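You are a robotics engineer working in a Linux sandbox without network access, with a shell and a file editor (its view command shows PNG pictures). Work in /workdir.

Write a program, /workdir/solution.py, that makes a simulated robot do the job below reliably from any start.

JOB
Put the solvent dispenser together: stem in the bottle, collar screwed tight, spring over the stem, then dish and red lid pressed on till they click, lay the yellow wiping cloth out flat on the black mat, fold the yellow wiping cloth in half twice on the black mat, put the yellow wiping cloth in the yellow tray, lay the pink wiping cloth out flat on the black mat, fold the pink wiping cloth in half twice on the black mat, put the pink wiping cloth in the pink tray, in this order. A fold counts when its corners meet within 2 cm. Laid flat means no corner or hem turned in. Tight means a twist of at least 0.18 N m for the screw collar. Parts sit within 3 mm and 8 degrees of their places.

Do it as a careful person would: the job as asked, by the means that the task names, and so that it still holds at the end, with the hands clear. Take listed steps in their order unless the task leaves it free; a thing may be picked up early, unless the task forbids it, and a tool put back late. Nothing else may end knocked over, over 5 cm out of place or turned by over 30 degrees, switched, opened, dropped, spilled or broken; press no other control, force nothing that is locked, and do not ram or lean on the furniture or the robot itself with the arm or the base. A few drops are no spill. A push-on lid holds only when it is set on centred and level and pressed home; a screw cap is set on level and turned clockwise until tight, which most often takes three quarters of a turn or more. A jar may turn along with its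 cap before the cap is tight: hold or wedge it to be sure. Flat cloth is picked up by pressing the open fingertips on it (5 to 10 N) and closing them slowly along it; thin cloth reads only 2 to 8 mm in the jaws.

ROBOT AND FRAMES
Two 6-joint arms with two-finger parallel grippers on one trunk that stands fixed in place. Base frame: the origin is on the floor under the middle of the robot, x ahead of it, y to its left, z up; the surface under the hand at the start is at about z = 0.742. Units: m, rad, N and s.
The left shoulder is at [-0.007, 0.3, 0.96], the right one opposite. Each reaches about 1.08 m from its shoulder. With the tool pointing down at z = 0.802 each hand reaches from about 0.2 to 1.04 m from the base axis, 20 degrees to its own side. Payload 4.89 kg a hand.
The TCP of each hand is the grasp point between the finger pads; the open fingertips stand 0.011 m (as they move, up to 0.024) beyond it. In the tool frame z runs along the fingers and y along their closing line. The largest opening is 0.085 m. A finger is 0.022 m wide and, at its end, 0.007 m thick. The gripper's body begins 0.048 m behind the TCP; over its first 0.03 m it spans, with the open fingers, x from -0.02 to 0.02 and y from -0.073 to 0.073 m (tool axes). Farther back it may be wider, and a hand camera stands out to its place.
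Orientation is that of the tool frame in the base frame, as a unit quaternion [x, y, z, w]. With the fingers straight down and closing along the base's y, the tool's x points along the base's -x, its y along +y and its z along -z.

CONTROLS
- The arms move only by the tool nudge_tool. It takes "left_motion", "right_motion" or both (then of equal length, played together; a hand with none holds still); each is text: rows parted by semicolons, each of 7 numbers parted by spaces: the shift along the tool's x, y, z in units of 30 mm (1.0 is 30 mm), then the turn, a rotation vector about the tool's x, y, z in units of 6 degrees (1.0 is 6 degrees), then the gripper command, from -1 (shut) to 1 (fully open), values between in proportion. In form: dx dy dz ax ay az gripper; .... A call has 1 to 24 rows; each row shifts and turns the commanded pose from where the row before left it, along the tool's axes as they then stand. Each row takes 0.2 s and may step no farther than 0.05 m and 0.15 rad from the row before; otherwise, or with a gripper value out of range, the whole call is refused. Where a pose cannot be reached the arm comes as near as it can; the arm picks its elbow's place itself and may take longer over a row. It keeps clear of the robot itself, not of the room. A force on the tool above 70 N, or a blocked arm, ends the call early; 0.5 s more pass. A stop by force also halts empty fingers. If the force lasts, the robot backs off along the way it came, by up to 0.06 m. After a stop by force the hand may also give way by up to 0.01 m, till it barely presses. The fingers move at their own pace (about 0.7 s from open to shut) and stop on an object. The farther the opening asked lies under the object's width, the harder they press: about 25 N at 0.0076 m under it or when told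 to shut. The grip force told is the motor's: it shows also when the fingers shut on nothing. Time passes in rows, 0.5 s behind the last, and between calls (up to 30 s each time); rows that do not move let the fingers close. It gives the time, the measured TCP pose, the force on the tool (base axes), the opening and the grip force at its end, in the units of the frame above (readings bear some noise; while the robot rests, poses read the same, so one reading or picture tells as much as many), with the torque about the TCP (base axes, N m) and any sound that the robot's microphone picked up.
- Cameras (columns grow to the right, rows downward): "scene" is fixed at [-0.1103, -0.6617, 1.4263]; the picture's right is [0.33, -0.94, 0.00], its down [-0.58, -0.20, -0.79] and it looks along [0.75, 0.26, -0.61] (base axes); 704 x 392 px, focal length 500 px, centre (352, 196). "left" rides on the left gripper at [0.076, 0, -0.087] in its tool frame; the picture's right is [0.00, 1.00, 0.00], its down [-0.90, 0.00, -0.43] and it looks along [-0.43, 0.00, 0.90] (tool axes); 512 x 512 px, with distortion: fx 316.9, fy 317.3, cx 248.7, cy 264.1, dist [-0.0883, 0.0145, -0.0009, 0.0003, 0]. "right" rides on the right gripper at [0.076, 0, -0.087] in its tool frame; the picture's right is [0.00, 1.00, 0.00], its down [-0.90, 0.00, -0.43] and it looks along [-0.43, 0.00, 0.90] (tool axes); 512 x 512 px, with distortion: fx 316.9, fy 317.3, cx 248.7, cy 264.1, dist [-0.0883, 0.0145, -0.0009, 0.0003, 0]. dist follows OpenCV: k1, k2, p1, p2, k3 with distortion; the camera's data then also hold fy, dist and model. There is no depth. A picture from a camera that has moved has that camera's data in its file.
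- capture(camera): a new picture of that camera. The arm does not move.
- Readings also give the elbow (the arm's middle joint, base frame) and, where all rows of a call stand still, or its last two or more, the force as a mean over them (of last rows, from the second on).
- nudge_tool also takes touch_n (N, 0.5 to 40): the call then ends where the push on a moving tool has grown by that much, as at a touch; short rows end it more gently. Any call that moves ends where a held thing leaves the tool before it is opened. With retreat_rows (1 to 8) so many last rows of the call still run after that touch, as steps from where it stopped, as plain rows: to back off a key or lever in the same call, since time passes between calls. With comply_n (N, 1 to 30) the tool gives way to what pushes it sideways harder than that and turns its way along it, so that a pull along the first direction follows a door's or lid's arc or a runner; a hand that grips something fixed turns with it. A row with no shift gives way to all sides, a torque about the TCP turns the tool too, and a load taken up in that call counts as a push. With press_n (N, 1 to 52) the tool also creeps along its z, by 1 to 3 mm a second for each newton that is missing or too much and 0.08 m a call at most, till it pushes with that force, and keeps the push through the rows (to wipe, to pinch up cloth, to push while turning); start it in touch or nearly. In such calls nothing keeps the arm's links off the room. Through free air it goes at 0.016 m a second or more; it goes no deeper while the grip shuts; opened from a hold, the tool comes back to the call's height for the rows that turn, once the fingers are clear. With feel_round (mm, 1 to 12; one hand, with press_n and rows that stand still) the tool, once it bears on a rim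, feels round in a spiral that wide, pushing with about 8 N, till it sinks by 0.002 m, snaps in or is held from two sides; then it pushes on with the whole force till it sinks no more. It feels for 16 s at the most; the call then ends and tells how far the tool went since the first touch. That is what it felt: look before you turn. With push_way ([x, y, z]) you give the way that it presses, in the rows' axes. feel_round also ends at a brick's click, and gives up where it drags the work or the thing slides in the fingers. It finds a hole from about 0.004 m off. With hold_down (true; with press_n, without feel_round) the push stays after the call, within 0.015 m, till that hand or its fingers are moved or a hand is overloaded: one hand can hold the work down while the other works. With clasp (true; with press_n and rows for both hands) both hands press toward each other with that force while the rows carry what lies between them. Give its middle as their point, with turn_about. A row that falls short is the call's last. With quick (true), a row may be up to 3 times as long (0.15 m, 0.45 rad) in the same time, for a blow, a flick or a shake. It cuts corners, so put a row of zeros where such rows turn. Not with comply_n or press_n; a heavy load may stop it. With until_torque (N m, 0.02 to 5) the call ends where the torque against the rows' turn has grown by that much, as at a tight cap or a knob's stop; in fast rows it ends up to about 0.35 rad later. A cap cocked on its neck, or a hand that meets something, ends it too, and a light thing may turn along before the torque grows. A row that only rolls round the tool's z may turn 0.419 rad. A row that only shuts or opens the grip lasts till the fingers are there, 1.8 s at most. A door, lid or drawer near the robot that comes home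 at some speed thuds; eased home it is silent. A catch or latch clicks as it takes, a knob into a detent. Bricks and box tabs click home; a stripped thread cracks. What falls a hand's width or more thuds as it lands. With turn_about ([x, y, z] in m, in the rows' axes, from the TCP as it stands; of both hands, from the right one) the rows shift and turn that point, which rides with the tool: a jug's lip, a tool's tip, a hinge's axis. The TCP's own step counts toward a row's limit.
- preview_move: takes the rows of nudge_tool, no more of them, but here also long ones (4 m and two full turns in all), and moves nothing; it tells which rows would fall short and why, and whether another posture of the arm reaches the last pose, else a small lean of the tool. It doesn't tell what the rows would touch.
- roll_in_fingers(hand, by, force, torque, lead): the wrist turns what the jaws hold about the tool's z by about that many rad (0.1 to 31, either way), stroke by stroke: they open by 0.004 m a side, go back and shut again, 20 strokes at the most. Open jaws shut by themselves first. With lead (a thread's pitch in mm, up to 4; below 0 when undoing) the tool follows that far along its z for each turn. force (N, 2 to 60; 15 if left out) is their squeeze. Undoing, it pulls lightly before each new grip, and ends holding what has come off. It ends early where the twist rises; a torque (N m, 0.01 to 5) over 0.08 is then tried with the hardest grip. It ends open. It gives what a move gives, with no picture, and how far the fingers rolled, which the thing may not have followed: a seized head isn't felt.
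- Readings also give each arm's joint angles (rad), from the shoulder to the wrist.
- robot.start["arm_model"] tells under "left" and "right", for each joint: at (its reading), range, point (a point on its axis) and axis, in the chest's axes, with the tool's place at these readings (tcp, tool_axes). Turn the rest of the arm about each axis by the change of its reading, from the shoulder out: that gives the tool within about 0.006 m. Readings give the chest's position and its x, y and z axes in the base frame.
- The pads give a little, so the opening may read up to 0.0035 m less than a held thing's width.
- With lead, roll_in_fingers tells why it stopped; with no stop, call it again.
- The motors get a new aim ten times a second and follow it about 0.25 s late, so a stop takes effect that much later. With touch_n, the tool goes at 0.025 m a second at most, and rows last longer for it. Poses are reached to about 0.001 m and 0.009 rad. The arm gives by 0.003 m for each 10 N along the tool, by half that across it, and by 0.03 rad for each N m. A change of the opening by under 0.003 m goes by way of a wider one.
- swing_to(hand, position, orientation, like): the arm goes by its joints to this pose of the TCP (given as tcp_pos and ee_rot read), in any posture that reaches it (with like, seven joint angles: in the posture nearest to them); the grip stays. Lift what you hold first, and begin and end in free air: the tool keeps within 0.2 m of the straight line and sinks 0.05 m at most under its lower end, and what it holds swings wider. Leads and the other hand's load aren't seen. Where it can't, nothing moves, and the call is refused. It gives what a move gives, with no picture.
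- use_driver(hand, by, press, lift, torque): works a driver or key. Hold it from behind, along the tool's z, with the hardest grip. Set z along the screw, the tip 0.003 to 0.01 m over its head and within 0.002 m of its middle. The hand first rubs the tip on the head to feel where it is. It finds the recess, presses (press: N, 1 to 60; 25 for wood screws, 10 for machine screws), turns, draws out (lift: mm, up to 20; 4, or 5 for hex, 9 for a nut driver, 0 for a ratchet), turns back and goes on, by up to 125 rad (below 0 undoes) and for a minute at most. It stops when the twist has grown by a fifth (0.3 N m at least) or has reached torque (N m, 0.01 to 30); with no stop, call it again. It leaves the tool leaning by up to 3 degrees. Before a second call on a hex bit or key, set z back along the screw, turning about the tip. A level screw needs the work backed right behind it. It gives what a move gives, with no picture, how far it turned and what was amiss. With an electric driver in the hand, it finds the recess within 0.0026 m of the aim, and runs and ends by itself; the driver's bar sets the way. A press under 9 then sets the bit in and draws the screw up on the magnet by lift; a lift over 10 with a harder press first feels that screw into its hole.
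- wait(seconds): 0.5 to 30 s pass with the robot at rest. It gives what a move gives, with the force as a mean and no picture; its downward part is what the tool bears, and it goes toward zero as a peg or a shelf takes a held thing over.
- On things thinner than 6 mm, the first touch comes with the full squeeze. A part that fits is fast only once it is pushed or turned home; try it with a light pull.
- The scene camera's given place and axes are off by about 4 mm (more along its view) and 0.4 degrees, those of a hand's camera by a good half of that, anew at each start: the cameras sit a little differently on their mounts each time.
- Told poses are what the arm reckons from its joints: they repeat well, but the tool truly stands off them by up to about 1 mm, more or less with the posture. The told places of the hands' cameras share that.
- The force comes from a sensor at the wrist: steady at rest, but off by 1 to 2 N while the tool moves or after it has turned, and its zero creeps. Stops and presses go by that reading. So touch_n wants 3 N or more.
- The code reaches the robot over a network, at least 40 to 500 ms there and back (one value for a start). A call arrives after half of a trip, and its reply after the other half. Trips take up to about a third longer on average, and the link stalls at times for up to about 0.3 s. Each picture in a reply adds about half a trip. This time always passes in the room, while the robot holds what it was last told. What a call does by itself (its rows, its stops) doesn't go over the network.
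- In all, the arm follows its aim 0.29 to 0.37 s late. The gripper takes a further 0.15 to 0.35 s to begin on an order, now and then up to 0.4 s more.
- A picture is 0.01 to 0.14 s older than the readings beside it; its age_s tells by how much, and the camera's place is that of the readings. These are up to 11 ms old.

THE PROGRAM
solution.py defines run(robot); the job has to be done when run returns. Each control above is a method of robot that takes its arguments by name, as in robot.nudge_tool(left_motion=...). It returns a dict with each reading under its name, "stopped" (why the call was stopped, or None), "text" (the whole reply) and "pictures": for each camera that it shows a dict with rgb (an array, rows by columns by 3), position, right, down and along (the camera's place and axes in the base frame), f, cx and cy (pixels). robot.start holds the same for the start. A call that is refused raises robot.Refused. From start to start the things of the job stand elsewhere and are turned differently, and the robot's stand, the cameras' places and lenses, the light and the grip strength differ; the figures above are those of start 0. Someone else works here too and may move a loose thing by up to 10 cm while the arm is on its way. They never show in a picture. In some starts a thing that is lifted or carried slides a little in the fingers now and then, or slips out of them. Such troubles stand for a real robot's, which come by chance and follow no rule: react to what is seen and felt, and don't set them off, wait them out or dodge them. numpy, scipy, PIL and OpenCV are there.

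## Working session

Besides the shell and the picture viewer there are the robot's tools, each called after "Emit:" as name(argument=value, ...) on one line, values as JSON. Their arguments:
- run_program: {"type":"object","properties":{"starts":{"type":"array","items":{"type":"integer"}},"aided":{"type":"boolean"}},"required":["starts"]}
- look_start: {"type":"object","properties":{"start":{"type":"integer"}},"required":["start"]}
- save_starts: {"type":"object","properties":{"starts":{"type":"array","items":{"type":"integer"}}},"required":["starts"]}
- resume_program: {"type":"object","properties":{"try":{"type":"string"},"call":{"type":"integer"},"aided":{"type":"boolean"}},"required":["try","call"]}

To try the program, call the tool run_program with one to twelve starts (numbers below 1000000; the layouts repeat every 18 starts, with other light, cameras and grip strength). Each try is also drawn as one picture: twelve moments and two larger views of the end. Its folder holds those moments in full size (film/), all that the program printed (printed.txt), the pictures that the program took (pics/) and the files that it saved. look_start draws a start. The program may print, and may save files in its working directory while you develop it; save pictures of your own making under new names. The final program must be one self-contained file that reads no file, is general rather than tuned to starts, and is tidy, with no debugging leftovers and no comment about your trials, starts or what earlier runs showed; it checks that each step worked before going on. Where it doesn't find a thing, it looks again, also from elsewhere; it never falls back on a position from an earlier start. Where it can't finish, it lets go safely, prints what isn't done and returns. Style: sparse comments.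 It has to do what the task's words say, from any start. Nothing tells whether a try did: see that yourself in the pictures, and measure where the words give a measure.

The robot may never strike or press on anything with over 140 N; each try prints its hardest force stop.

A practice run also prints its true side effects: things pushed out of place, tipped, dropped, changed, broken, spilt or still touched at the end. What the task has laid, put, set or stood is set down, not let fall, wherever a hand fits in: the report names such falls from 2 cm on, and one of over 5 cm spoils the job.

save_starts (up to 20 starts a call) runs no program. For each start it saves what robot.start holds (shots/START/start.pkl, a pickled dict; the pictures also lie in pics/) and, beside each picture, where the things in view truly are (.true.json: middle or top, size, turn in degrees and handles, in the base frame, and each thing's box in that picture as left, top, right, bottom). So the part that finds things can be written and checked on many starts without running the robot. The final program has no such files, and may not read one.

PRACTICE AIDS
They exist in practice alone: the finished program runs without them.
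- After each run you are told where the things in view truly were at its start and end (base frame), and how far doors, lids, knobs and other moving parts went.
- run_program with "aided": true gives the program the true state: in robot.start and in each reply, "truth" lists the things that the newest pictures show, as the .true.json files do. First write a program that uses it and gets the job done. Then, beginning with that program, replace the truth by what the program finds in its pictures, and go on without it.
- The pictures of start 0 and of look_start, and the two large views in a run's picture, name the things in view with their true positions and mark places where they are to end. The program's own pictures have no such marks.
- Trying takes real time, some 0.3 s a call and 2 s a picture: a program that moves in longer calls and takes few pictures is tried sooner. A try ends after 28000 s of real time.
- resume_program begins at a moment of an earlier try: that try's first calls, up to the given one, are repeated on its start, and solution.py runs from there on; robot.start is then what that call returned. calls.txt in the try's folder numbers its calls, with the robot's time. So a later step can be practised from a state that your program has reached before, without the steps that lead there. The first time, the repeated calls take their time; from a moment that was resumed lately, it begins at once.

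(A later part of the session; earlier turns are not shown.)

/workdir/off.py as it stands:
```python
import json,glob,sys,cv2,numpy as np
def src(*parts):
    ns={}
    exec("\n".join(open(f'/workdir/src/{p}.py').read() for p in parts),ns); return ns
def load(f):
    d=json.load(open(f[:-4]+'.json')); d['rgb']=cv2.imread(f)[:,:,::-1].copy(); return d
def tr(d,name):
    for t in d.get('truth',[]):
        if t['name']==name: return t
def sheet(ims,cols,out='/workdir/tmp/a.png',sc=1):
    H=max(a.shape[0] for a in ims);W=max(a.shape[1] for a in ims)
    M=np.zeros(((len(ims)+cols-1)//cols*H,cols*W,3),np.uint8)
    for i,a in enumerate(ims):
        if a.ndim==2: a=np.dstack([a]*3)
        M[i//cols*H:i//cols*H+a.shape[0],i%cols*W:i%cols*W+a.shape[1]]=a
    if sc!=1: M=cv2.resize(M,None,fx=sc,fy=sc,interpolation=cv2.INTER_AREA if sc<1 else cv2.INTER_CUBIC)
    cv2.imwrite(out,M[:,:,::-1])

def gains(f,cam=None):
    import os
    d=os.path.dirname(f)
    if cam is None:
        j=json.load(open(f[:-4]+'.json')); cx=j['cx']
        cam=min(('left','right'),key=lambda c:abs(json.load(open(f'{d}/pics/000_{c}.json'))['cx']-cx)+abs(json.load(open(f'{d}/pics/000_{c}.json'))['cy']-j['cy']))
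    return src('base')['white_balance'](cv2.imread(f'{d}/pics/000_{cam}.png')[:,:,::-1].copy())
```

```bash
cd /workdir && cat runs/036_start1041/log.txt | cut -c1-260; tail -45 runs/036_start1041/trace.txt | cut -c1-260
```

```text
mat [0.6507, -0.3851, 0.742]
wall 0.446
calib [0.89, -0.3841, -0.0005, -0.0003, 0.0017] [0.0, -0.0001, -0.0002, 0.0001, -0.0001, 0.0001, 0.0002, -0.0]
picked stem 29.1 [0.9643, -0.5667, 0.7751] yaw -1.23 F [0.1, 0.0, 0.1] Tz 0.0 gap 0.0121  
LOST stem
picked stem 48.3 [0.768, -0.4153, 0.7746] yaw 2.44 F [0.4, 0.0, 0.4] Tz -0.03 gap 0.0121  
inhand stem [0.0413, -0.0002, 0.0411] 80
aim [] [0.89, -0.3843, 0.832] 0.7078
inhand stem [0.0406, 0.0, 0.0415] 2
stem in 62.6 [0.8763, -0.3842, 0.8635] yaw 0.00 F [0.5, -0.1, 1.1] Tz 0.01 gap 0.0121 STOP the force on the tool chang 
seat [0.8755, -0.3843, 0.8604]
picked collar 73.5 [0.702, -0.3386, 0.7672] yaw 0.00 F [0.5, 0.1, 0.1] Tz 0.01 gap 0.0381  
inhand collar [0.001, 0.0005, 0.0162] 0
aim ['stem'] [0.891, -0.3842, 0.832] 0.7778
inhand collar [0.0009, -0.0006, 0.0162] 0
sink 0.0003 81.5 [0.8911, -0.3842, 0.851] yaw -0.00 F [-0.5, -0.6, 0.4] Tz 0.03 gap 0.0381 STOP the force on the tool chang 
press 89.8 [0.8909, -0.3845, 0.8502] yaw 2.70 F [-3.2, -1.2, 10.3] Tz -0.03 gap 0.0381  
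turn 0.01 91.7 [0.8904, -0.3848, 0.8499] yaw 1.35 F [-3.7, -2.5, 6.5] Tz 0.01 gap 0.0381  
turn -0.01 93.7 [0.8902, -0.3834, 0.8491] yaw 0.00 F [-3.2, 0.0, 7.2] Tz 0.02 gap 0.0381  
turn 0.00 95.7 [0.8914, -0.3831, 0.8484] yaw -1.35 F [-0.3, 1.5, 6.2] Tz 0.06 gap 0.0381  
turn 0.00 97.6 [0.8921, -0.3838, 0.8478] yaw -2.70 F [3.0, 0.7, 6.9] Tz 0.09 gap 0.0381  
press 108.1 [0.8922, -0.3844, 0.8501] yaw 2.71 F [-3.1, -1.4, 10.5] Tz -0.01 gap 0.0388  
turn 0.00 110.2 [0.8917, -0.3844, 0.8494] yaw 1.36 F [-2.8, -0.9, 6.8] Tz 0.0 gap 0.0388  
turn -0.00 112.2 [0.8923, -0.3832, 0.849] yaw 0.01 F [-1.9, 1.4, 8.2] Tz 0.01 gap 0.0388  
turn 0.03 114.1 [0.8928, -0.3836, 0.8486] yaw -1.34 F [2.5, 2.0, 7.5] Tz 0.06 gap 0.0388  
turn 0.00 116.1 [0.8935, -0.3839, 0.848] yaw -2.69 F [2.6, 0.6, 9.6] Tz 0.05 gap 0.0388  
press 127.2 [0.8942, -0.384, 0.8506] yaw 2.70 F [-3.5, -1.8, 10.4] Tz -0.04 gap 0.0388  
turn 0.03 129.2 [0.8945, -0.3837, 0.8495] yaw 1.35 F [-0.6, -0.4, 7.3] Tz 0.0 gap 0.0388  
turn 0.18 131.1 [0.8951, -0.3843, 0.849] yaw 0.01 F [0.8, -1.8, 7.5] Tz 0.17 gap 0.0388  
turn 0.29 132.3 [0.8956, -0.3835, 0.8489] yaw -0.49 F [-0.4, 0.4, 15.1] Tz 0.29 gap 0.0388  
    [('collar', [0.895, -0.383, 0.829], 146.0, 0), ('bottle', [0.895, -0.383, 0.786], -162.0, 0)]
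picked spring 143.2 [0.9472, -0.2637, 0.7666] yaw 0.00 F [0.3, 0.0, -0.2] Tz 0.0 gap 0.0184  
inhand spring [0.0001, -0.0004, 0.0176] 0
aim ['collar'] [0.8957, -0.3829, 0.832] 0.9357
inhand spring [0.0006, 0.0, 0.0184] 0
sink -0.0003 150.8 [0.8954, -0.3832, 0.8643] yaw 0.00 F [-0.5, 0.0, 0.7] Tz 0.02 gap 0.0184 STOP the force on the tool chang 
missed dish 166.1 [0.9683, -0.3891, 0.8121] yaw -1.60 F [0.6, -0.6, 1.6] Tz 0.07 gap 0.0585 STOP the force on the tool chang 
picked dish 178.3 [0.9685, -0.3877, 0.7664] yaw -2.88 F [0.2, -0.3, -0.2] Tz 0.01 gap 0.0417  
inhand dish [-0.0006, 0.0002, 0.0164] 1
aim ['spring'] [0.8948, -0.3816, 0.832] 0.024
aim ['spring'] [1.0291, -0.3827, 0.832] 0.0963
FAILED a place is out of reach 187.1
103.8 r n15 [0.892, -0.3834, 0.8557] [2.7, 0.0, 0.0] F [-1.3, -0.9, -0.6] Tz -0.04 gap 0.0541 0.1   
104.7 r n1 [0.892, -0.3843, 0.8502] [2.71, -0.01, -0.0] F [-1.1, -1.1, -0.6] Tz -0.03 gap 0.0541 0.1   
106.8 r n1 [0.8921, -0.3843, 0.8502] [2.71, -0.01, -0.0] F [-1.2, -1.3, -0.1] Tz -0.02 gap 0.0388 35.2   
108.1 r n3 [0.8922, -0.3844, 0.8501] [2.71, -0.01, -0.0] F [-3.1, -1.4, 10.5] Tz -0.01 gap 0.0388 36.2 {'press_n': 8}  
110.2 r n6 [0.8917, -0.3844, 0.8494] [1.36, 0.0, -0.0] F [-2.8, -0.9, 6.8] Tz 0.0 gap 0.0388 35.7 {'press_n': 8}  
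112.2 r n6 [0.8923, -0.3832, 0.849] [0.01, 0.01, 0.0] F [-1.9, 1.4, 8.2] Tz 0.01 gap 0.0388 35.7 {'press_n': 8}  
114.1 r n6 [0.8928, -0.3836, 0.8486] [-1.34, 0.0, 0.01] F [2.5, 2.0, 7.5] Tz 0.06 gap 0.0388 35.5 {'press_n': 8}  
116.1 r n6 [0.8935, -0.3839, 0.848] [-2.69, -0.01, 0.01] F [2.6, 0.6, 9.6] Tz 0.05 gap 0.0388 35.3 {'press_n': 8}  
117.0 r n1 [0.8933, -0.3839, 0.8481] [-2.69, -0.01, 0.01] F [2.6, 1.1, 4.8] Tz 0.04 gap 0.0388 36.3   
118.8 r n1 [0.8932, -0.3839, 0.8481] [-2.69, -0.01, 0.01] F [1.0, 1.0, -0.1] Tz 0.04 gap 0.0541 0.0   
122.6 r n15 [0.8919, -0.3844, 0.8525] [2.7, 0.01, 0.0] F [-0.7, -0.7, -0.3] Tz -0.03 gap 0.0541 0.0   
123.6 r n1 [0.894, -0.3836, 0.8506] [2.7, 0.0, -0.01] F [-1.0, -0.7, -0.7] Tz -0.04 gap 0.0541 0.0   
125.8 r n1 [0.894, -0.3837, 0.8508] [2.7, 0.0, -0.01] F [-0.9, -1.3, -0.6] Tz -0.05 gap 0.0388 35.7   
127.2 r n3 [0.8942, -0.384, 0.8506] [2.7, -0.0, -0.01] F [-3.5, -1.8, 10.4] Tz -0.04 gap 0.0388 36.4 {'press_n': 8}  
129.2 r n6 [0.8945, -0.3837, 0.8495] [1.35, -0.0, -0.01] F [-0.6, -0.4, 7.3] Tz 0.0 gap 0.0388 35.5 {'press_n': 8}  
131.1 r n6 [0.8951, -0.3843, 0.849] [0.01, 0.0, -0.0] F [0.8, -1.8, 7.5] Tz 0.17 gap 0.0388 36.0 {'press_n': 8}  
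132.3 r n2 [0.8956, -0.3835, 0.8489] [-0.49, 0.0, 0.0] F [-0.4, 0.4, 15.1] Tz 0.29 gap 0.0388 35.9 {'press_n': 16}  
133.5 r n1 [0.8955, -0.3835, 0.8489] [-0.5, 0.0, 0.01] F [0.6, 0.1, 10.2] Tz -0.01 gap 0.0388 36.4   
135.5 r n1 [0.8955, -0.3835, 0.8489] [-0.5, 0.0, 0.01] F [0.2, 0.5, -0.6] Tz 0.01 gap 0.06 0.0   
137.8 r n6 [0.9472, -0.2641, 0.8882] [0.0, 0.04, 0.01] F [0.1, 0.2, -0.9] Tz -0.01 gap 0.0852 0.1   
139.7 r n4 [0.9486, -0.2636, 0.7968] [-0.0, 0.0, 0.0] F [0.1, 0.0, -0.4] Tz 0.01 gap 0.0343 0.1   
141.6 r n4 [0.9471, -0.2637, 0.7667] [-0.0, 0.0, 0.0] F [0.3, 0.5, -0.2] Tz 0.01 gap 0.0343 0.1 {'touch_n': 8}  
143.2 r n1 [0.9472, -0.2637, 0.7666] [0.0, -0.01, 0.01] F [0.3, 0.0, -0.2] Tz 0.0 gap 0.0184 35.0   
144.9 r n4 [0.9473, -0.2631, 0.9153] [-0.0, 0.05, 0.01] F [-0.2, 0.2, -0.2] Tz -0.03 gap 0.0184 35.3   
146.3 r n3 [0.9297, -0.383, 0.9354] [0.0, -0.01, 0.0] F [-0.4, 0.4, -0.4] Tz -0.01 gap 0.0184 35.8   
148.1 r n4 [0.8953, -0.3823, 0.8941] [-0.01, -0.01, -0.0] F [0.4, -0.3, -0.4] Tz -0.02 gap 0.0184 36.0   
150.8 r n11 [0.8954, -0.3832, 0.8643] [0.0, -0.01, 0.0] F [-0.5, 0.0, 0.7] Tz 0.02 gap 0.0184 35.8 {'touch_n': 5}  the force on the tool changed by as much as  
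152.3 r n1 [0.8954, -0.3831, 0.8643] [0.0, -0.01, 0.0] F [0.0, 0.1, 0.1] Tz 0.03 gap 0.0399 0.0   
157.2 r n20 [0.9728, -0.3894, 0.8946] [2.35, -0.03, -0.04] F [-1.2, -0.4, -0.2] Tz -0.03 gap 0.0852 0.1   
160.4 r n22 [0.9695, -0.3885, 0.8948] [0.98, -0.04, -0.04] F [-0.7, -0.4, -0.4] Tz -0.03 gap 0.0585 0.1   ['right hand out of reach, approached as far as the arm can: row 11 (row 11: joint 3 at its end (1 is at the shoulder); short by 0.002 m and 0.07 rad)']
164.2 r n15 [0.9687, -0.3882, 0.8289] [-1.02, -0.02, -0.02] F [1.1, 1.0, -0.2] Tz 0.07 gap 0.0585 0.0 {'touch_n': 8}  
166.1 r n14 [0.9683, -0.3891, 0.8121] [-1.6, -0.01, -0.02] F [0.6, -0.6, 1.6] Tz 0.07 gap 0.0585 0.7 {'touch_n': 8}  the force on the tool changed by as much as  
167.0 r n1 [0.9694, -0.3892, 0.8123] [-1.6, -0.01, -0.01] F [0.0, 0.1, 0.0] Tz 0.02 gap 0.0585 0.1   
169.9 r n10 [0.9682, -0.3863, 0.7962] [-2.88, 0.0, -0.0] F [0.6, 0.3, 0.3] Tz 0.01 gap 0.0585 0.0   
172.2 r n4 [0.9686, -0.388, 0.8951] [-2.88, -0.06, 0.02] F [0.4, -0.1, -0.3] Tz 0.04 gap 0.0852 0.1   
174.1 r n4 [0.9679, -0.3876, 0.7969] [-2.88, 0.0, -0.0] F [0.4, 0.1, 0.0] Tz 0.04 gap 0.0585 0.1   
176.0 r n4 [0.9685, -0.3877, 0.7661] [-2.88, 0.0, -0.0] F [0.3, 0.1, 0.1] Tz 0.04 gap 0.0585 0.1 {'touch_n': 8}  
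178.3 r n1 [0.9685, -0.3877, 0.7664] [-2.88, 0.0, 0.0] F [0.2, -0.3, -0.2] Tz 0.01 gap 0.0417 35.2   
180.1 r n4 [0.9679, -0.3873, 0.9147] [-2.88, -0.05, 0.01] F [-0.3, 0.2, -1.1] Tz 0.0 gap 0.0417 35.1   
185.3 r n22 [0.9313, -0.3833, 0.9351] [-0.01, -0.0, -0.0] F [-0.5, -1.1, -0.5] Tz -0.05 gap 0.0417 35.2   
187.1 r n4 [1.0621, -0.3839, 0.9753] [-0.0, 0.52, 0.02] F [-2.2, -0.9, -0.6] Tz 0.07 gap 0.0417 35.4   
188.3 l n1 [0.3596, 0.2493, 1.05] [0.0, 0.0, 0.0] F [0.1, 0.0, -0.2] Tz 0.01 gap 0.0852 0.0   
191.1 l n10 [0.4496, 0.1498, 1.0002] [-1.1, 0.3, -0.0] F [1.7, -0.6, -5.6] Tz -0.07 gap 0.0852 0.0   
192.6 r n1 [1.062, -0.3843, 0.9751] [-0.0, 0.52, 0.02] F [-1.5, -0.8, -0.5] Tz 0.06 gap 0.0724 0.1   ['heard: thud']
196.6 r n16 [0.4997, -0.6994, 1.0492] [0.0, 0.01, -0.0] F [-1.2, -1.1, -0.3] Tz -0.04 gap 0.0852 0.0   
```

```bash
cd /workdir; grep -h -B3 "^carry" runs/036*/log.txt | cut -c1-250; echo; grep -h "^took" runs/036*/log.txt | cut -c1-100 | awk '{print $2,$3,$4,$6,$7}' | head -100 | column -c 200
```

```text
scan right len 0.2692 519.9
  H pre [[0.521, -0.009, 0.995], [0.591, -0.035, 0.903], [0.525, -0.051, 1.074], [0.508, -0.032, 1.195]]
took right 0.05 0.0021 535.8 (0.0021, 0.1)
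carry None False [(0.0024, 33.9), (0.0, 27.4)]
--
scan left len 0.3146 764.9
  H pre [[0.472, -0.044, 0.961], [0.552, -0.102, 0.9], [0.533, -0.01, 1.052], [0.533, -0.078, 1.22]]
took left 0.014 0.0015 778.4 (0.0015, 0.1)
carry None False [(0.0, 26.9), (0.0021, 2.1)]
--
  T heap [[0.754, -0.092, 0.741], [0.725, -0.173, 0.778], [0.752, -0.132, 0.781], [0.82, -0.001, 0.741]] 0.29 0.791 
closed 0.034 [0.0021] 939.2
pinched [0.0021] [14.9]
carry stopped in row 13 (right hand): the held thing left the tool; the commanded pose is now the measured one False [(0.0025, 0.0)]
--
  T heap [[0.782, -0.185, 0.746], [0.8, -0.265, 0.763], [0.743, -0.17, 0.791], [0.793, -0.072, 0.741]] 0.29 0.807 
closed 0.042 [0.0027] 833.7
pinched [0.002] [2.2]
carry stopped in row 13 (right hand): the held thing left the tool; the commanded pose is now the measured one False [(0.0012, 0.2)]
--
hems [4.5, 5.0] spread 0.5225 305.4
closed 0.032 [0.0024, 0.0084] 314.5
pinched [0.0024, 0.0024] [30.3, 9.8]
carry stopped in row 6 (right hand): the held thing left the tool; the commanded pose is now the measured one False [(0.0024, 30.4), (0.0021, 0.0)]
--
  T heap [[0.559, -0.495, 0.756], [0.549, -0.405, 0.757], [0.621, -0.185, 0.751], [0.557, -0.381, 0.744]] 0.34 0.768 
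closed 0.034 [0.0015] 305.0
pinched [0.0015] [11.0]
carry stopped in row 14 (right hand): the held thing left the tool; the commanded pose is now the measured one False [(0.0029, 0.0)]
--
scan right len 0.2543 783.0
  H pre [[0.54, -0.069, 0.915], [0.568, -0.09, 0.901], [0.49, 0.008, 1.073], [0.521, -0.003, 1.102]]
took right 0.014 0.0019 793.2 (0.0019, 27.6)
carry stopped in row 5 (right hand): the held thing left the tool; the commanded pose is now the measured one False [(0.0019, 12.8), (0.0017, 0.1)]
--
  T heap [[0.609, -0.393, 0.766], [0.611, -0.378, 0.761], [0.62, -0.367, 0.75], [0.616, -0.369, 0.748]] 0.26 0.766 
closed 0.025 [0.0019] 818.2
pinched [0.0019] [19.3]
carry stopped in row 7 (right hand): the held thing left the tool; the commanded pose is now the measured one False [(0.0016, 0.0)]
--
closed 0.032 [0.002, 0.002] 736.3
pinched [0.0015, 0.002] [14.3, 23.1]
stretch 0.1992 0.2063 True [0.0015, 0.0167]
carry None False [(0.0015, 14.4), (0.002, 0.1)]
--
  T heap [[0.677, -0.269, 0.743], [0.518, -0.222, 0.743], [0.455, -0.218, 0.749], [0.516, -0.298, 0.743]] 0.29 0.795 
closed 0.034 [0.0024] 776.5
pinched [0.002] [5.2]
carry stopped in row 11 (right hand): the held thing left the tool; the commanded pose is now the measured one False [(0.0015, 0.2)]
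--
scan left len 0.2237 477.4
  H pre [[0.566, -0.078, 1.114], [0.535, -0.031, 1.075], [0.553, -0.094, 0.934], [0.533, -0.081, 0.915]]
took left 0.014 0.0024 488.1 (0.0032, 4.3)
carry None False [(0.0024, 26.5), (0.016, 0.1)]
bash: column: command not found
```

```bash
cd /workdir && cat z24.py z29.py; for r in 1043 1044 1038 1040 1035; do echo $r; grep -A3 "T lay.*\]\] \(0.9[4-9]\|1.0\)" runs/036_start$r/log.txt | grep "nicks\|misfit\|T lay" | cut -c1-200; done
```

```text
from off import *
import re,os
ns=src('base','see','csee','rig','dbg'); ns['log']=lambda *a:None
np.set_printoptions(linewidth=200)
ims=[]
for r in sorted(sum((glob.glob('runs/%s*'%b) for b in sys.argv[1:]),[])):
    fs=sorted(glob.glob(r+'/s*_lay.png'),key=lambda f:int(re.search(r'/s(\d+)_',f).group(1)))
    if not fs: continue
    g=gains(fs[0],'right')
    for f in fs:
        d=json.load(open(f[:-4]+'.json')); ts=[t for t in d['truth'] if 'wiping' in t['name'] and t['lies_open']>.965]
        if not ts: continue
        t=ts[0]; C=np.array(t['own_corners']); v=ns['View'](load(f),g)
        tray=ns['Tray'](np.array([[5,5,0],[5,6,0],[6,6,0],[6,5,0.]]))
        o=ns['find_cloth'](v,t['name'].split()[0],C.mean(0),tray)
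        row=[]
        for tip,nm in zip(o.tips(),('nl','nr','fr','fl')):
            k=np.argmin(np.linalg.norm(C-tip,axis=1)); n=1000*o.outset(tip); dd=1000*np.linalg.norm((C[k]-tip)[:2]); z=1000*(C[k][2]-.743)
            if n>6.5 or dd>9:
                row.append('%s%s nick %.0f true %.0f z %.0f'%(nm,'RB'[k%2],n,dd,z))
                pl=ns['Plan'](v,tip*.85+C.mean(0)*.15,0.04,0.745,0.0006); im=pl.of(v.rgb).astype(float); im=np.clip((im-20)*1.3,0,255).astype(np.uint8)
                cv2.circle(im,tuple(int(x) for x in pl.pixel(C[k])),2,(0,255,255),-1); cv2.putText(im,'%s %s %.0f/%.0f/%.0f'%(r[-2:],nm,n,dd,z),(2,128),0,.42,(0,255,0),1); ims.append(im)
        print(r[-4:],t['name'][:4],os.path.basename(f)[:4],t['lies_open'],'misfit %.0f'%(1000*o.misfit(.278,.278)),row)
sheet(ims,11)
from off import *
import re,os
ns=src('base','see','csee','rig','dbg')
ims=[]
for r in sorted(sum((glob.glob('runs/%s*'%b) for b in sys.argv[1:]),[])):
    fs=sorted(glob.glob(r+'/s*_*.png'),key=lambda f:int(re.search(r'/s(\d+)_',f).group(1)))
    flat=None; g=gains(fs[0],'right') if fs else 1
    for f in fs:
        tag=f.split('_')[-1][:-4]
        if tag not in('lay','fold1','mid','matside','trayside'): continue
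        d=json.load(open(f[:-4]+'.json')); ts=[t for t in d['truth'] if 'wiping' in t['name']]
        if tag=='lay':
            ts=[t for t in ts if t['lies_open']>.9]
            if ts:
                name=ts[0]['name']; C=np.array(ts[0]['own_corners']); new=True
                order=[int(np.argmax(C@np.array(k))) for k in ((-1,1,0),(1,1,0),(1,-1,0),(-1,-1,0))]
            continue
        t=[t for t in ts if t['name']==name]
        if not t: continue
        C=np.array(t[0]['own_corners'])[order]*1000
        if tag=='fold1': print(r[-4:],name[:4],'blue:',sorted((['L1','L2','L3','L4'][order.index(1)],['L1','L2','L3','L4'][order.index(3)])),'fold1 L2-L1',np.round(C[1]-C[0]),'L3-L4',np.round(C[2]-C[3]))
        elif tag=='mid': print('   mid   L3-L4',np.round(C[2]-C[3]))
        else:
            D=C[:,None]-C
            print('  ',tag.ljust(8),np.round(C[1:]-C[0]).astype(int).tolist(),'spread %.0f'%np.linalg.norm(D[...,:2],axis=-1).max())
            v=ns['View'](load(f),g); im=np.clip((v.rgb.astype(float)-20)*1.3,0,255).astype(np.uint8)
            for c,col in zip(C/1000,((255,255,255),(0,255,0),(0,0,255),(255,0,0))): cv2.circle(im,tuple(int(x) for x in v.project(c)),3,col,-1)
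            im=cv2.resize(im[20:400,30:480],None,fx=.48,fy=.48,interpolation=cv2.INTER_AREA)
            cv2.putText(im,'%s %s %.0f'%(r[-2:],tag[:4],np.linalg.norm(D[...,:2],axis=-1).max()),(2,14),0,.5,(0,255,255),1); ims.append(im)
sheet(ims,7)
1043
  T lay [[0.373, -0.611, 0.745], [0.386, -0.354, 0.75], [0.648, -0.343, 0.744], [0.636, -0.616, 0.746]] 0.95 0.758 
nicks [11, 8, 5, 3]
misfit short [10.0, 15.0, 4.0, 17.0] long [-1.0, 1.0] dent 7 area 0.9449 True
  T lay [[0.422, -0.619, 0.743], [0.434, -0.355, 0.75], [0.696, -0.343, 0.744], [0.695, -0.615, 0.746]] 0.99 0.751 
nicks [10, 3, 5, 3]
misfit short [15.0, 5.0, 6.0, 5.0] long [1.0, 3.0] dent 1 area 0.9879 True
  T lay [[0.431, -0.618, 0.743], [0.439, -0.355, 0.75], [0.7, -0.338, 0.743], [0.702, -0.609, 0.746]] 0.99 0.751 
nicks [12, 4, 4, 5]
misfit short [4.0, 7.0, 7.0, 19.0] long [1.0, 3.0] dent 0 area 0.9838 True
  T lay [[0.382, -0.616, 0.744], [0.363, -0.364, 0.748], [0.612, -0.305, 0.743], [0.654, -0.574, 0.746]] 0.95 0.755 
  T lay [[0.429, -0.598, 0.744], [0.429, -0.337, 0.75], [0.688, -0.307, 0.743], [0.703, -0.575, 0.746]] 0.97 0.752 
nicks [8, 4, 4, 5]
misfit short [18.0, 3.0, 11.0, 6.0] long [2.0, 1.0] dent 3 area 0.9738 True
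  T lay [[0.704, -0.629, 0.743], [0.441, -0.618, 0.75], [0.428, -0.358, 0.747], [0.702, -0.355, 0.745]] 0.99 0.751 
nicks [2, 13, 5, 5]
misfit short [6.0, 17.0, 6.0, 4.0] long [2.0, 1.0] dent 0 area 0.9845 True
  T lay [[0.691, -0.648, 0.743], [0.43, -0.622, 0.75], [0.432, -0.362, 0.746], [0.706, -0.378, 0.745]] 0.98 0.751 
nicks [3, 9, 4, 5]
misfit short [8.0, 18.0, 9.0, 4.0] long [-0.0, 1.0] dent 0 area 0.9794 True
  T lay [[0.693, -0.648, 0.743], [0.432, -0.625, 0.75], [0.428, -0.365, 0.747], [0.702, -0.377, 0.745]] 0.98 0.751 
nicks [2, 10, 3, 4]
misfit short [8.0, 19.0, 7.0, 4.0] long [1.0, 1.0] dent 0 area 0.9821 True
  T lay [[0.659, -0.625, 0.75], [0.659, -0.355, 0.743], [0.402, -0.348, 0.743], [0.39, -0.612, 0.743]] 0.97 0.756 
nicks [11, 13, 5, 7]
misfit short [15.0, 10.0, 11.0, 17.0] long [1.0, -1.0] dent 2 area 0.9699 True
  T lay [[0.703, -0.625, 0.748], [0.689, -0.362, 0.743], [0.43, -0.353, 0.743], [0.431, -0.619, 0.743]] 1.0 0.754 
nicks [6, 11, 6, 12]
misfit short [12.0, 7.0, 3.0, 19.0] long [2.0, 1.0] dent 2 area 0.9831 True
1044
  T lay [[0.458, -0.565, 0.755], [0.706, -0.539, 0.743], [0.698, -0.282, 0.743], [0.441, -0.323, 0.743]] 0.94 0.758 
nicks [13, 7, 10, 6]
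misfit short [20.0, 15.0, 16.0, 19.0] long [-1.0, -0.0] dent 10 area 0.9406 True
  T lay [[0.476, -0.554, 0.756], [0.737, -0.542, 0.743], [0.752, -0.288, 0.743], [0.482, -0.299, 0.743]] 0.98 0.756 
nicks [10, 1, 9, 7]
misfit short [12.0, 3.0, 22.0, 13.0] long [1.0, 5.0] dent 3 area 0.9689 True
  T lay [[0.484, -0.572, 0.755], [0.747, -0.554, 0.743], [0.751, -0.293, 0.743], [0.479, -0.304, 0.743]] 1.0 0.755 
nicks [8, 2, 10, 4]
misfit short [8.0, 1.0, 17.0, 6.0] long [3.0, 4.0] dent 1 area 0.9964 True
  T lay [[0.486, -0.579, 0.755], [0.757, -0.566, 0.743], [0.746, -0.295, 0.743], [0.476, -0.314, 0.743]] 0.99 0.755 
nicks [6, 3, 7, 5]
misfit short [6.0, 3.0, 11.0, 11.0] long [3.0, 3.0] dent 0 area 0.9957 True
1038
  T lay [[0.45, -0.448, 0.743], [0.705, -0.522, 0.743], [0.711, -0.252, 0.743], [0.438, -0.254, 0.743]] 0.94 0.762 
nicks [1, 2, 4, 3]
misfit short [48.0, 12.0, 11.0, 7.0] long [-3.0, 1.0] dent 2 area 0.9225 True
  T lay [[0.445, -0.485, 0.743], [0.705, -0.543, 0.743], [0.711, -0.27, 0.743], [0.435, -0.266, 0.743]] 0.96 0.767 
nicks [2, 1, 5, 2]
misfit short [42.0, 8.0, 9.0, 3.0] long [-0.0, 1.0] dent 0 area 0.9459 True
  T lay [[0.418, -0.495, 0.743], [0.663, -0.532, 0.743], [0.659, -0.259, 0.743], [0.4, -0.268, 0.743]] 0.95 0.762 
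nicks [4, 15, 5, 3]
misfit short [41.0, 4.0, 8.0, 20.0] long [2.0, 2.0] dent 2 area 0.9504 True
  T lay [[0.435, -0.528, 0.749], [0.708, -0.534, 0.743], [0.711, -0.261, 0.743], [0.437, -0.262, 0.747]] 1.0 0.754 
nicks [1, 9, 4, 2]
misfit short [11.0, 6.0, 8.0, 5.0] long [3.0, 2.0] dent 0 area 0.9885 True
  T lay [[0.368, -0.515, 0.743], [0.368, -0.243, 0.749], [0.637, -0.233, 0.746], [0.643, -0.507, 0.75]] 1.0 0.752 
  T lay [[0.43, -0.509, 0.744], [0.437, -0.234, 0.753], [0.709, -0.233, 0.745], [0.708, -0.508, 0.748]] 0.98 0.753 
nicks [3, 1, 3, 4]
misfit short [2.0, -0.0, 3.0, 4.0] long [4.0, 5.0] dent 0 area 1.0053 True
  T lay [[0.636, -0.212, 0.744], [0.657, -0.482, 0.756], [0.412, -0.514, 0.743], [0.401, -0.254, 0.743]] 0.94 0.756 
nicks [13, 7, 6, 4]
misfit short [8.0, 19.0, 7.0, 42.0] long [1.0, -1.0] dent 0 area 0.9433 True
  T lay [[0.712, -0.216, 0.743], [0.695, -0.483, 0.755], [0.432, -0.486, 0.746], [0.449, -0.221, 0.75]] 0.96 0.755 
nicks [8, 6, 6, 8]
misfit short [11.0, 11.0, 10.0, 16.0] long [1.0, 4.0] dent 1 area 0.9652 True
1040
  T lay [[0.708, -0.543, 0.743], [0.443, -0.529, 0.755], [0.433, -0.273, 0.743], [0.705, -0.272, 0.745]] 0.97 0.755 
nicks [1, 11, 9, 6]
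misfit short [16.0, 14.0, 8.0, 9.0] long [0.0, -0.0] dent 0 area 0.964 True
  T lay [[0.657, -0.528, 0.743], [0.39, -0.518, 0.755], [0.397, -0.258, 0.743], [0.65, -0.257, 0.745]] 0.94 0.757 
nicks [1, 11, 8, 5]
misfit short [14.0, 10.0, 8.0, 29.0] long [1.0, -1.0] dent 6 area 0.9375 True
  T lay [[0.708, -0.529, 0.743], [0.441, -0.523, 0.755], [0.432, -0.259, 0.752], [0.703, -0.258, 0.745]] 0.98 0.755 
nicks [1, 10, 8, 4]
misfit short [8.0, 11.0, 9.0, 8.0] long [2.0, 1.0] dent 1 area 0.9788 True
1035
  T lay [[0.453, -0.522, 0.744], [0.43, -0.259, 0.748], [0.702, -0.231, 0.746], [0.713, -0.499, 0.751]] 0.94 0.758 
nicks [7, 2, 7, 4]
misfit short [8.0, 17.0, 8.0, 4.0] long [-2.0, 1.0] dent 15 area 0.9342 True
  T lay [[0.472, -0.504, 0.743], [0.485, -0.231, 0.749], [0.758, -0.236, 0.747], [0.743, -0.501, 0.751]] 0.98 0.751 
nicks [3, 3, 5, 7]
misfit short [5.0, 6.0, 10.0, 4.0] long [1.0, 7.0] dent 4 area 0.9811 True
  T lay [[0.487, -0.241, 0.743], [0.737, -0.24, 0.743], [0.754, -0.508, 0.744], [0.485, -0.514, 0.743]] 0.96 0.757 
nicks [9, 6, 1, 5]
misfit short [5.0, 6.0, 11.0, 16.0] long [4.0, 3.0] dent 7 area 0.9827 True
  T lay [[0.487, -0.239, 0.743], [0.746, -0.25, 0.743], [0.752, -0.517, 0.744], [0.478, -0.514, 0.743]] 0.96 0.756 
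nicks [7, 6, 1, 3]
misfit short [3.0, 2.0, 12.0, 9.0] long [6.0, 4.0] dent 7 area 0.9871 True
```

```bash
cd /workdir && python3 z24.py 036 | cut -c1-200
```

```text
1035 yell s28_ 0.98 misfit 10 ['flR nick 7 true 9 z 4']
1036 yell s24_ 0.97 misfit 14 ['nlB nick 7 true 10 z 11', 'nrR nick 5 true 9 z 3']
1036 yell s26_ 0.98 misfit 11 ['nlB nick 8 true 13 z 12']
1036 pink s48_ 0.99 misfit 9 []
1037 yell s26_ 0.98 misfit 11 []
1038 yell s34_ 1.0 misfit 12 ['nrR nick 9 true 9 z 6']
1038 yell s59_ 1.0 misfit 9 []
1038 yell s61_ 0.98 misfit 5 []
1040 yell s48_ 0.97 misfit 15 ['nrB nick 11 true 19 z 12', 'frR nick 9 true 10 z 0', 'flB nick 7 true 6 z 2']
1040 yell s52_ 0.98 misfit 11 ['nrB nick 10 true 14 z 12', 'frR nick 7 true 8 z 0']
1042 yell s41_ 0.98 misfit 14 ['nrB nick 5 true 10 z 6', 'flB nick 8 true 7 z 0']
1042 yell s45_ 0.98 misfit 11 ['flB nick 8 true 7 z 0']
1042 yell s76_ 0.98 misfit 12 ['nrB nick 7 true 13 z 0']
1043 yell s28_ 0.99 misfit 15 ['nlB nick 10 true 17 z 7']
1043 yell s32_ 0.99 misfit 18 ['nlB nick 12 true 19 z 7']
1043 yell s36_ 0.97 misfit 19 ['nlB nick 8 true 16 z 7']
1043 yell s49_ 0.99 misfit 15 ['nrB nick 13 true 22 z 7']
1043 yell s53_ 0.98 misfit 18 ['nrB nick 9 true 18 z 7']
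1043 yell s57_ 0.98 misfit 19 ['nrB nick 10 true 20 z 7']
1043 yell s73_ 0.97 misfit 17 ['nlR nick 10 true 12 z 0', 'nrB nick 13 true 13 z 0', 'flB nick 7 true 6 z 0']
1043 yell s75_ 1.0 misfit 19 ['nlR nick 7 true 6 z 0', 'nrB nick 11 true 13 z 0', 'flB nick 11 true 18 z 0']
1044 yell s40_ 0.98 misfit 22 ['nlB nick 9 true 13 z 0', 'frB nick 9 true 17 z 0']
1044 yell s44_ 1.0 misfit 17 ['nlB nick 8 true 8 z 0', 'frB nick 10 true 17 z 0']
1044 yell s48_ 0.99 misfit 11 []
1045 yell s26_ 0.98 misfit 11 []
1045 pink s86_ 0.98 misfit 10 ['frR nick 7 true 8 z 0']
1046 yell s25_ 0.97 misfit 11 []
1046 yell s62_ 0.98 misfit 11 ['flR nick 9 true 8 z 1']
```

View /workdir/tmp/a.png

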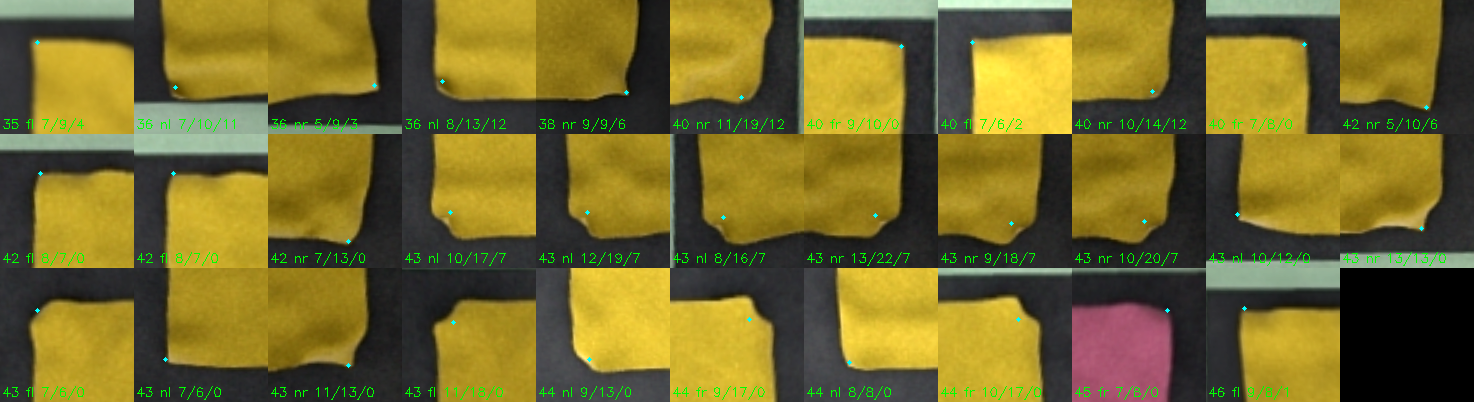

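```bash
cd /workdir && python3 z29.py 036 | cut -c1-150; python3 story.py 032 | cut -c1-700
```

```text
1035 yell blue: ['L1', 'L3'] fold1 L2-L1 [1. 8. 8.] L3-L4 [ 1. 15. 11.]
   mid   L3-L4 [21. -1. 21.]
   matside  [[0, 6, 1], [-6, 11, 0], [-16, 12, 11]] spread 20
   trayside [[0, 4, 2], [-6, 3, 4], [-4, -7, 10]] spread 12
1035 pink blue: ['L2', 'L4'] fold1 L2-L1 [-17.   0.  -4.] L3-L4 [2. 3. 0.]
   mid   L3-L4 [1. 1. 2.]
   matside  [[-15, -2, -3], [-3, 13, 4], [-4, -2, 16]] spread 19
   trayside [[-12, -4, -4], [-4, 6, 8], [-2, -10, 9]] spread 16
1036 yell blue: ['L1', 'L3'] fold1 L2-L1 [ 9.  7. 15.] L3-L4 [5. 8. 0.]
   mid   L3-L4 [16. -7. -4.]
   matside  [[9, 2, 12], [6, 11, 22], [-8, 5, 22]] spread 17
   trayside [[1, 3, 6], [-3, 6, 11], [-5, -6, 12]] spread 12
1036 pink blue: ['L2', 'L4'] fold1 L2-L1 [1. 2. 1.] L3-L4 [ 4. -4.  1.]
   mid   L3-L4 [ 2. -6.  7.]
   matside  [[2, -2, 1], [-1, 6, 11], [-7, -10, 19]] spread 17
1037 yell blue: ['L1', 'L3'] fold1 L2-L1 [-5.  6. 18.] L3-L4 [ 9. 10.  2.]
   mid   L3-L4 [25. -7.  7.]
   matside  [[1, 5, 2], [-2, 19, 3], [-14, 14, 6]] spread 20
   trayside [[0, 4, 3], [-5, 8, 5], [-7, -4, 9]] spread 12
1038 yell blue: ['L1', 'L3'] fold1 L2-L1 [0. 5. 2.] L3-L4 [5. 5. 0.]
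   mid   L3-L4 [ 6. -1. -1.]
   matside  [[1, 1, 1], [-4, 6, 18], [-7, -1, 18]] spread 8
1038 yell blue: ['L1', 'L3'] fold1 L2-L1 [-17.  15.   6.] L3-L4 [ 4. 18.  6.]
1038 yell blue: ['L1', 'L3'] fold1 L2-L1 [12. 11. -2.] L3-L4 [-7. 12. 14.]
   mid   L3-L4 [20. 15. 11.]
   matside  [[13, 7, 1], [5, 11, 4], [8, 9, 19]] spread 15
   trayside [[2, 2, 5], [-6, 2, 7], [3, -11, 14]] spread 16
1039 yell blue: ['L1', 'L3'] fold1 L2-L1 [2. 7. 6.] L3-L4 [1. 8. 6.]
   mid   L3-L4 [-5. 78. 78.]
1039 yell blue: ['L1', 'L3'] fold1 L2-L1 [ 19. -16.   0.] L3-L4 [  1. -16.   2.]
1039 yell blue: ['L1', 'L3'] fold1 L2-L1 [ 19. -16.   0.] L3-L4 [ -5. -14.   2.]
   mid   L3-L4 [-31.  74.  92.]
1039 yell blue: ['L1', 'L3'] fold1 L2-L1 [ 36. -30.   1.] L3-L4 [-15. -29.   0.]
1039 yell blue: ['L1', 'L3'] fold1 L2-L1 [ 2.  7. 10.] L3-L4 [ 4. 10. 10.]
   mid   L3-L4 [19.  6. 15.]
   matside  [[2, 6, 8], [-7, 7, 10], [-9, -1, 17]] spread 13
   trayside [[2, -1, 4], [-17, 0, 7], [-12, -11, 14]] spread 19
1040 yell blue: ['L2', 'L4'] fold1 L2-L1 [  1. -11.   1.] L3-L4 [ -9. -25.   5.]
   mid   L3-L4 [-8. -3. 13.]
   matside  [[3, -15, 2], [-18, 12, 15], [-8, -26, 23]] spread 39
   matside  [[3, -14, 2], [-19, -2, 16], [-6, -38, 21]] spread 38
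1042 yell blue: ['L2', 'L4'] fold1 L2-L1 [12. -3. -7.] L3-L4 [ 5. -8.  5.]
   mid   L3-L4 [ 7. 84. 80.]
1042 yell blue: ['L2', 'L4'] fold1 L2-L1 [ 13. -19.  -8.] L3-L4 [ 10. -10.   0.]
   mid   L3-L4 [ 9. -4. 19.]
   matside  [[13, -18, -8], [-7, 18, -4], [-16, -12, 7]] spread 41
1042 yell blue: ['L2', 'L4'] fold1 L2-L1 [ -3. -29.   0.] L3-L4 [15. -1. 12.]
   mid   L3-L4 [10.  0. 13.]
   matside  [[-7, -15, 0], [-3, -5, 1], [-12, -21, 14]] spread 24
1044 yell blue: ['L1', 'L3'] fold1 L2-L1 [2. 8. 4.] L3-L4 [ 7. 12.  1.]
   mid   L3-L4 [ 7. -1.  8.]
   matside  [[4, 2, 2], [-4, -7, 13], [-14, -19, 19]] spread 28
   matside  [[4, 2, 2], [-5, -9, 13], [-7, -24, 18]] spread 28
1045 yell blue: ['L1', 'L3'] fold1 L2-L1 [0. 8. 1.] L3-L4 [6. 9. 6.]
   mid   L3-L4 [13.  1.  6.]
   matside  [[1, 3, 2], [0, 4, 3], [-8, 0, 13]] spread 9
   trayside [[1, -4, 2], [-13, -7, 4], [-13, -22, 8]] spread 26
1045 pink blue: ['L2', 'L4'] fold1 L2-L1 [-16.   3. -12.] L3-L4 [-14.   3.  -3.]
1045 pink blue: ['L2', 'L4'] fold1 L2-L1 [0. 0. 2.] L3-L4 [ 8. -5. -5.]
   mid   L3-L4 [ 8.  6. -4.]
   matside  [[1, -2, 2], [-8, 4, 19], [-8, -7, 15]] spread 11
1046 yell blue: ['L1', 'L3'] fold1 L2-L1 [-1.  6.  3.] L3-L4 [-1. 13. 11.]
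   mid   L3-L4 [ 8.  3. 15.]
   matside  [[1, -1, 1], [-7, 10, 0], [-7, 3, 16]] spread 14
   trayside [[0, 1, 2], [-8, 5, 3], [2, -12, 14]] spread 20
1046 yell blue: ['L1', 'L3'] fold1 L2-L1 [2. 6. 2.] L3-L4 [ 3. 11. -5.]
   mid   L3-L4 [ 8. 93. 71.]
1046 yell blue: ['L1', 'L3'] fold1 L2-L1 [ 11. -13.   2.] L3-L4 [-5.  2. -1.]
   mid   L3-L4 [-2.  4. -7.]
   matside  [[13, -12, 2], [-1, 20, 9], [5, 6, 13]] spread 35
1046 yell blue: ['L1', 'L3'] fold1 L2-L1 [ 3. 12.  8.] L3-L4 [12.  6. -4.]
   mid   L3-L4 [30. -2. 14.]
   matside  [[2, 12, 10], [-2, 11, 15], [-18, 2, 12]] spread 22
   matside  [[1, 5, 5], [-3, 4, 11], [-13, -15, 10]] spread 24
start1009 [DISPENSER DONE 215.8]
    (.33) PICK p4 lA rQ (.5) RELAY miss (.51) RELAY miss (.51) PICK p3 lA rQ (.75) RELAY p2/2 (.9) unroll (1.0) p2/2 F1 sc3.7 F2 mat 22/23 sc8.7 tray 15/19 [CLOTH DONE yellow 567.3]
    (.28) PICK p2 lA rQ (.54) RELAY p2/2 (.95) unroll (.98) RELAY p2/2 (.91) unroll (.99) RELAY p2/2 (.93) unroll (.99) RELAY p2/2 (.95) unroll (.99) PICK p3 lA rQ (.62) RELAY p2/2 (.87) unroll (.99) !!there were too many attempts 952.5!! !!there were too many attempts 962.5!!
start1010 [DISPENSER DONE 232.2]
    (.34) PICK p4 lA rQ (.56) RELAY p2/3 (.91) unroll (.98) RELAY p2/2 (.96) p2/2 F1 sc4.0 F2 mat 42/54 sc8.6 tray 16/18 [CLOTH DONE yellow 459.6]
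    (.27) PICK p3 lA rQ (.54) RELAY p2/2 (.94) unroll (.99) p2/2 F1 sc4.0 F2 !!orners of the pink cloth do not meet 629.5!! (.27) PICK p3 lA rA lA rQ (.38) PICK p3 lA rA lA rQ (.67) RELAY p2/3 (.92) unroll (.96) (.93) RELAY p2/3 (.91) !!there were too many attempts 970.8!! !!there were too many attempts 978.3!!
start1011 LOST stem [DISPENSER DONE 260.8]
    (.34) PICK p4 lA rQ (.44) PICK p2 lA rA lA rQ (.58) RELAY p2/2 (.95) unroll (1.0) RELAY p2/2 (.92) unroll (1.0) p2/2 F1 sc13.5 F2 mat 17/24 sc4.3 tray 10/20 [CLOTH DONE yellow 692.6]
    (.29) PICK p4 lA rQ (.64) RELAY p2/4 (.9) unroll (.92) RELAY p2/5 (.91) unroll (.96) RELAY p2/2 (.91) unroll (.99) RELAY p2/7 (.91) unroll (.98) !!there were too many attempts 955.6!! !!there were too many attempts 964.6!!
start1012 !!the stem does not go into the bottle 51.5!!
start1013 [DISPENSER DONE 207.9]
    (.34) PICK p4 lA rQ (.48) RELAY p2/2 (.49) PICK p4 lA rQ (.51) PICK p3 lA rQ (.37) PICK p3 lA rQ (.25) PICK p3 lA rQ- rQ (.31) PICK p3 lA rQ (.59) PICK p3 lA rQ (.36) PICK p3 lA rQ (.39) PICK p4 lA rQ (.35) PICK p3 lA rQ- rQ (.46) !!there were too many attempts 1035.0!! !!there were too many attempts 1042.6!!
start1014 [DISPENSER DONE 207.6]
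    (.32) PICK p3 lA rQ- rQ (.41) PICK p4 lA- lA rQ (.58) RELAY p2/2 (.95) unroll (.98) (.94) RELAY p2/2 (.89) unroll (.99) (.96) RELAY p2/2 (.9) unroll (.98) (.95) RELAY p3/2 (.93) unroll (.99) PICK p2 lA rQ (.58) RELAY p2/2 (.93) unroll (.97) (.92) RELAY p3/2 (.88) unroll (.99) p2/2 F1 sc2.4 BEHIND F1 !!ners of the yellow cloth do not meet 818.7!! (.49) PICK p3 lA rA lA rQ- rQ (.59) !!there were too many attempts 993.7!! !!there were too many attempts 1001.7!!
start1015 !!he collar could not be screwed tight 214.7!!
start1016 [DISPENSER DONE 179.0]
    (.34) PICK p5 lA rQ (.62) RELAY p3/2 (.87) unroll (.98) p2/2 F1 sc4.9 F2 mat 22/23 sc4.9 tray 7/10 [CLOTH DONE yellow 376.7]
    (.24) PICK p4 lA- lA rA lA rQ (.58) RELAY p2/3 (.91) unroll (.97) RELAY p2/2 (.94) unroll (.98) RELAY p3/2 (.9) unroll (.99) RELAY p3/2 (.91) unroll (.99) PICK p2 lA rQ- rQ (.54) RELAY p2/2 (.49) RELAY p2/2 (.49) PICK p5 lA rQ (.61) RELAY p2/2 (.84) unroll (.96) (.92) !!there were too many attempts 954.4!! !!there were too many attempts 961.5!!
start1017 [DISPENSER DONE 232.0]
    (.33) PICK p3 lA rQ (.38) PICK p2 lA rQ (.53) RELAY p2/2 !!w cloth was not carried to its place 457.5!! (.25) PICK p4 lA rQ (.62) PICK p2 lA rQ (.52) RELAY miss (.52) RELAY p3/3 (.88) unroll (.98) RELAY p2/2 (.91) unroll (.98) RELAY p2/2 (.93) unroll (.98) p2/2 F1 sc2.9 BEHIND F1 !!ners of the yellow cloth do not meet 884.9!! (.48) PICK p3 lA rA lA rQ (.33) !!there were too many attempts 1068.7!! !!there were too many attempts 1078.6!!
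start1018 [DISPENSER DONE 199.1]
    (.32) PICK p3 lA rQ (.33) PICK p3 lA rQ (.63) PICK p2 lA rQ (.61) RELAY p3/2 (.96) unroll (.98) p2/2 F1 sc5.1 F2 mat 7/8 sc9.4 tray 16/16 [CLOTH DONE yellow 576.9]
    (.3) PICK p2 lA rQ (.54) RELAY p3/3 (.66) RELAY p3/4 (.63) PICK p3 lA rQ (.66) RELAY p3/2 (.94) unroll (.97) RELAY p3/2 (.94) unroll (.99) p2/2 F1 sc5.1 F2 mat 15/19 sc9.0 tray 11/15 [CLOTH DONE pink 953.6]
   
start1019 [DISPENSER DONE 183.9]
    (.34) PICK p3 lA rQ (.4) PICK p2 lA rQ (.56) RELAY p3/2 (.97) unroll (.98) p2/2 F1 sc6.0 F2 mat 9/11 sc4.4 tray 7/7 [CLOTH DONE yellow 480.9]
    (.27) PICK p8 lA rQ (.38) PICK p4 lA rQ (.67) RELAY p3/2 (.97) p2/2 F1 !!orners of the pink cloth do not meet 693.8!! (.52) PICK p3 lA rQ (.53) RELAY miss (.52) RELAY p3/4 (.99) unroll (1.0) p2/2 F1 sc6.4 F2 mat 28/28 sc9.9 tray 25/26 [CLOTH DONE pink 950.7]
   
start1020 [DISPENSER DONE 198.1]
    (.37) PICK p5 lA rQ (.38) PICK p2 lA rQ (.56) RELAY p2/3 (.8) unroll (.91) RELAY p2/2 (.92) unroll (1.0) p2/2 F1 sc2.7 F2 mat 42/47 sc2.7 tray 28/34 [CLOTH DONE yellow 519.8]
    (.29) PICK p3 lA rQ (.59) RELAY p2/2 (.93) unroll (.98) RELAY p2/2 (.95) unroll (1.0) RELAY p3/2 (.89) unroll (1.0) p2/2 F1 sc3.4 F2 mat 16/16 sc7.6 tray 17/17 [CLOTH DONE pink 815.5]
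   
```

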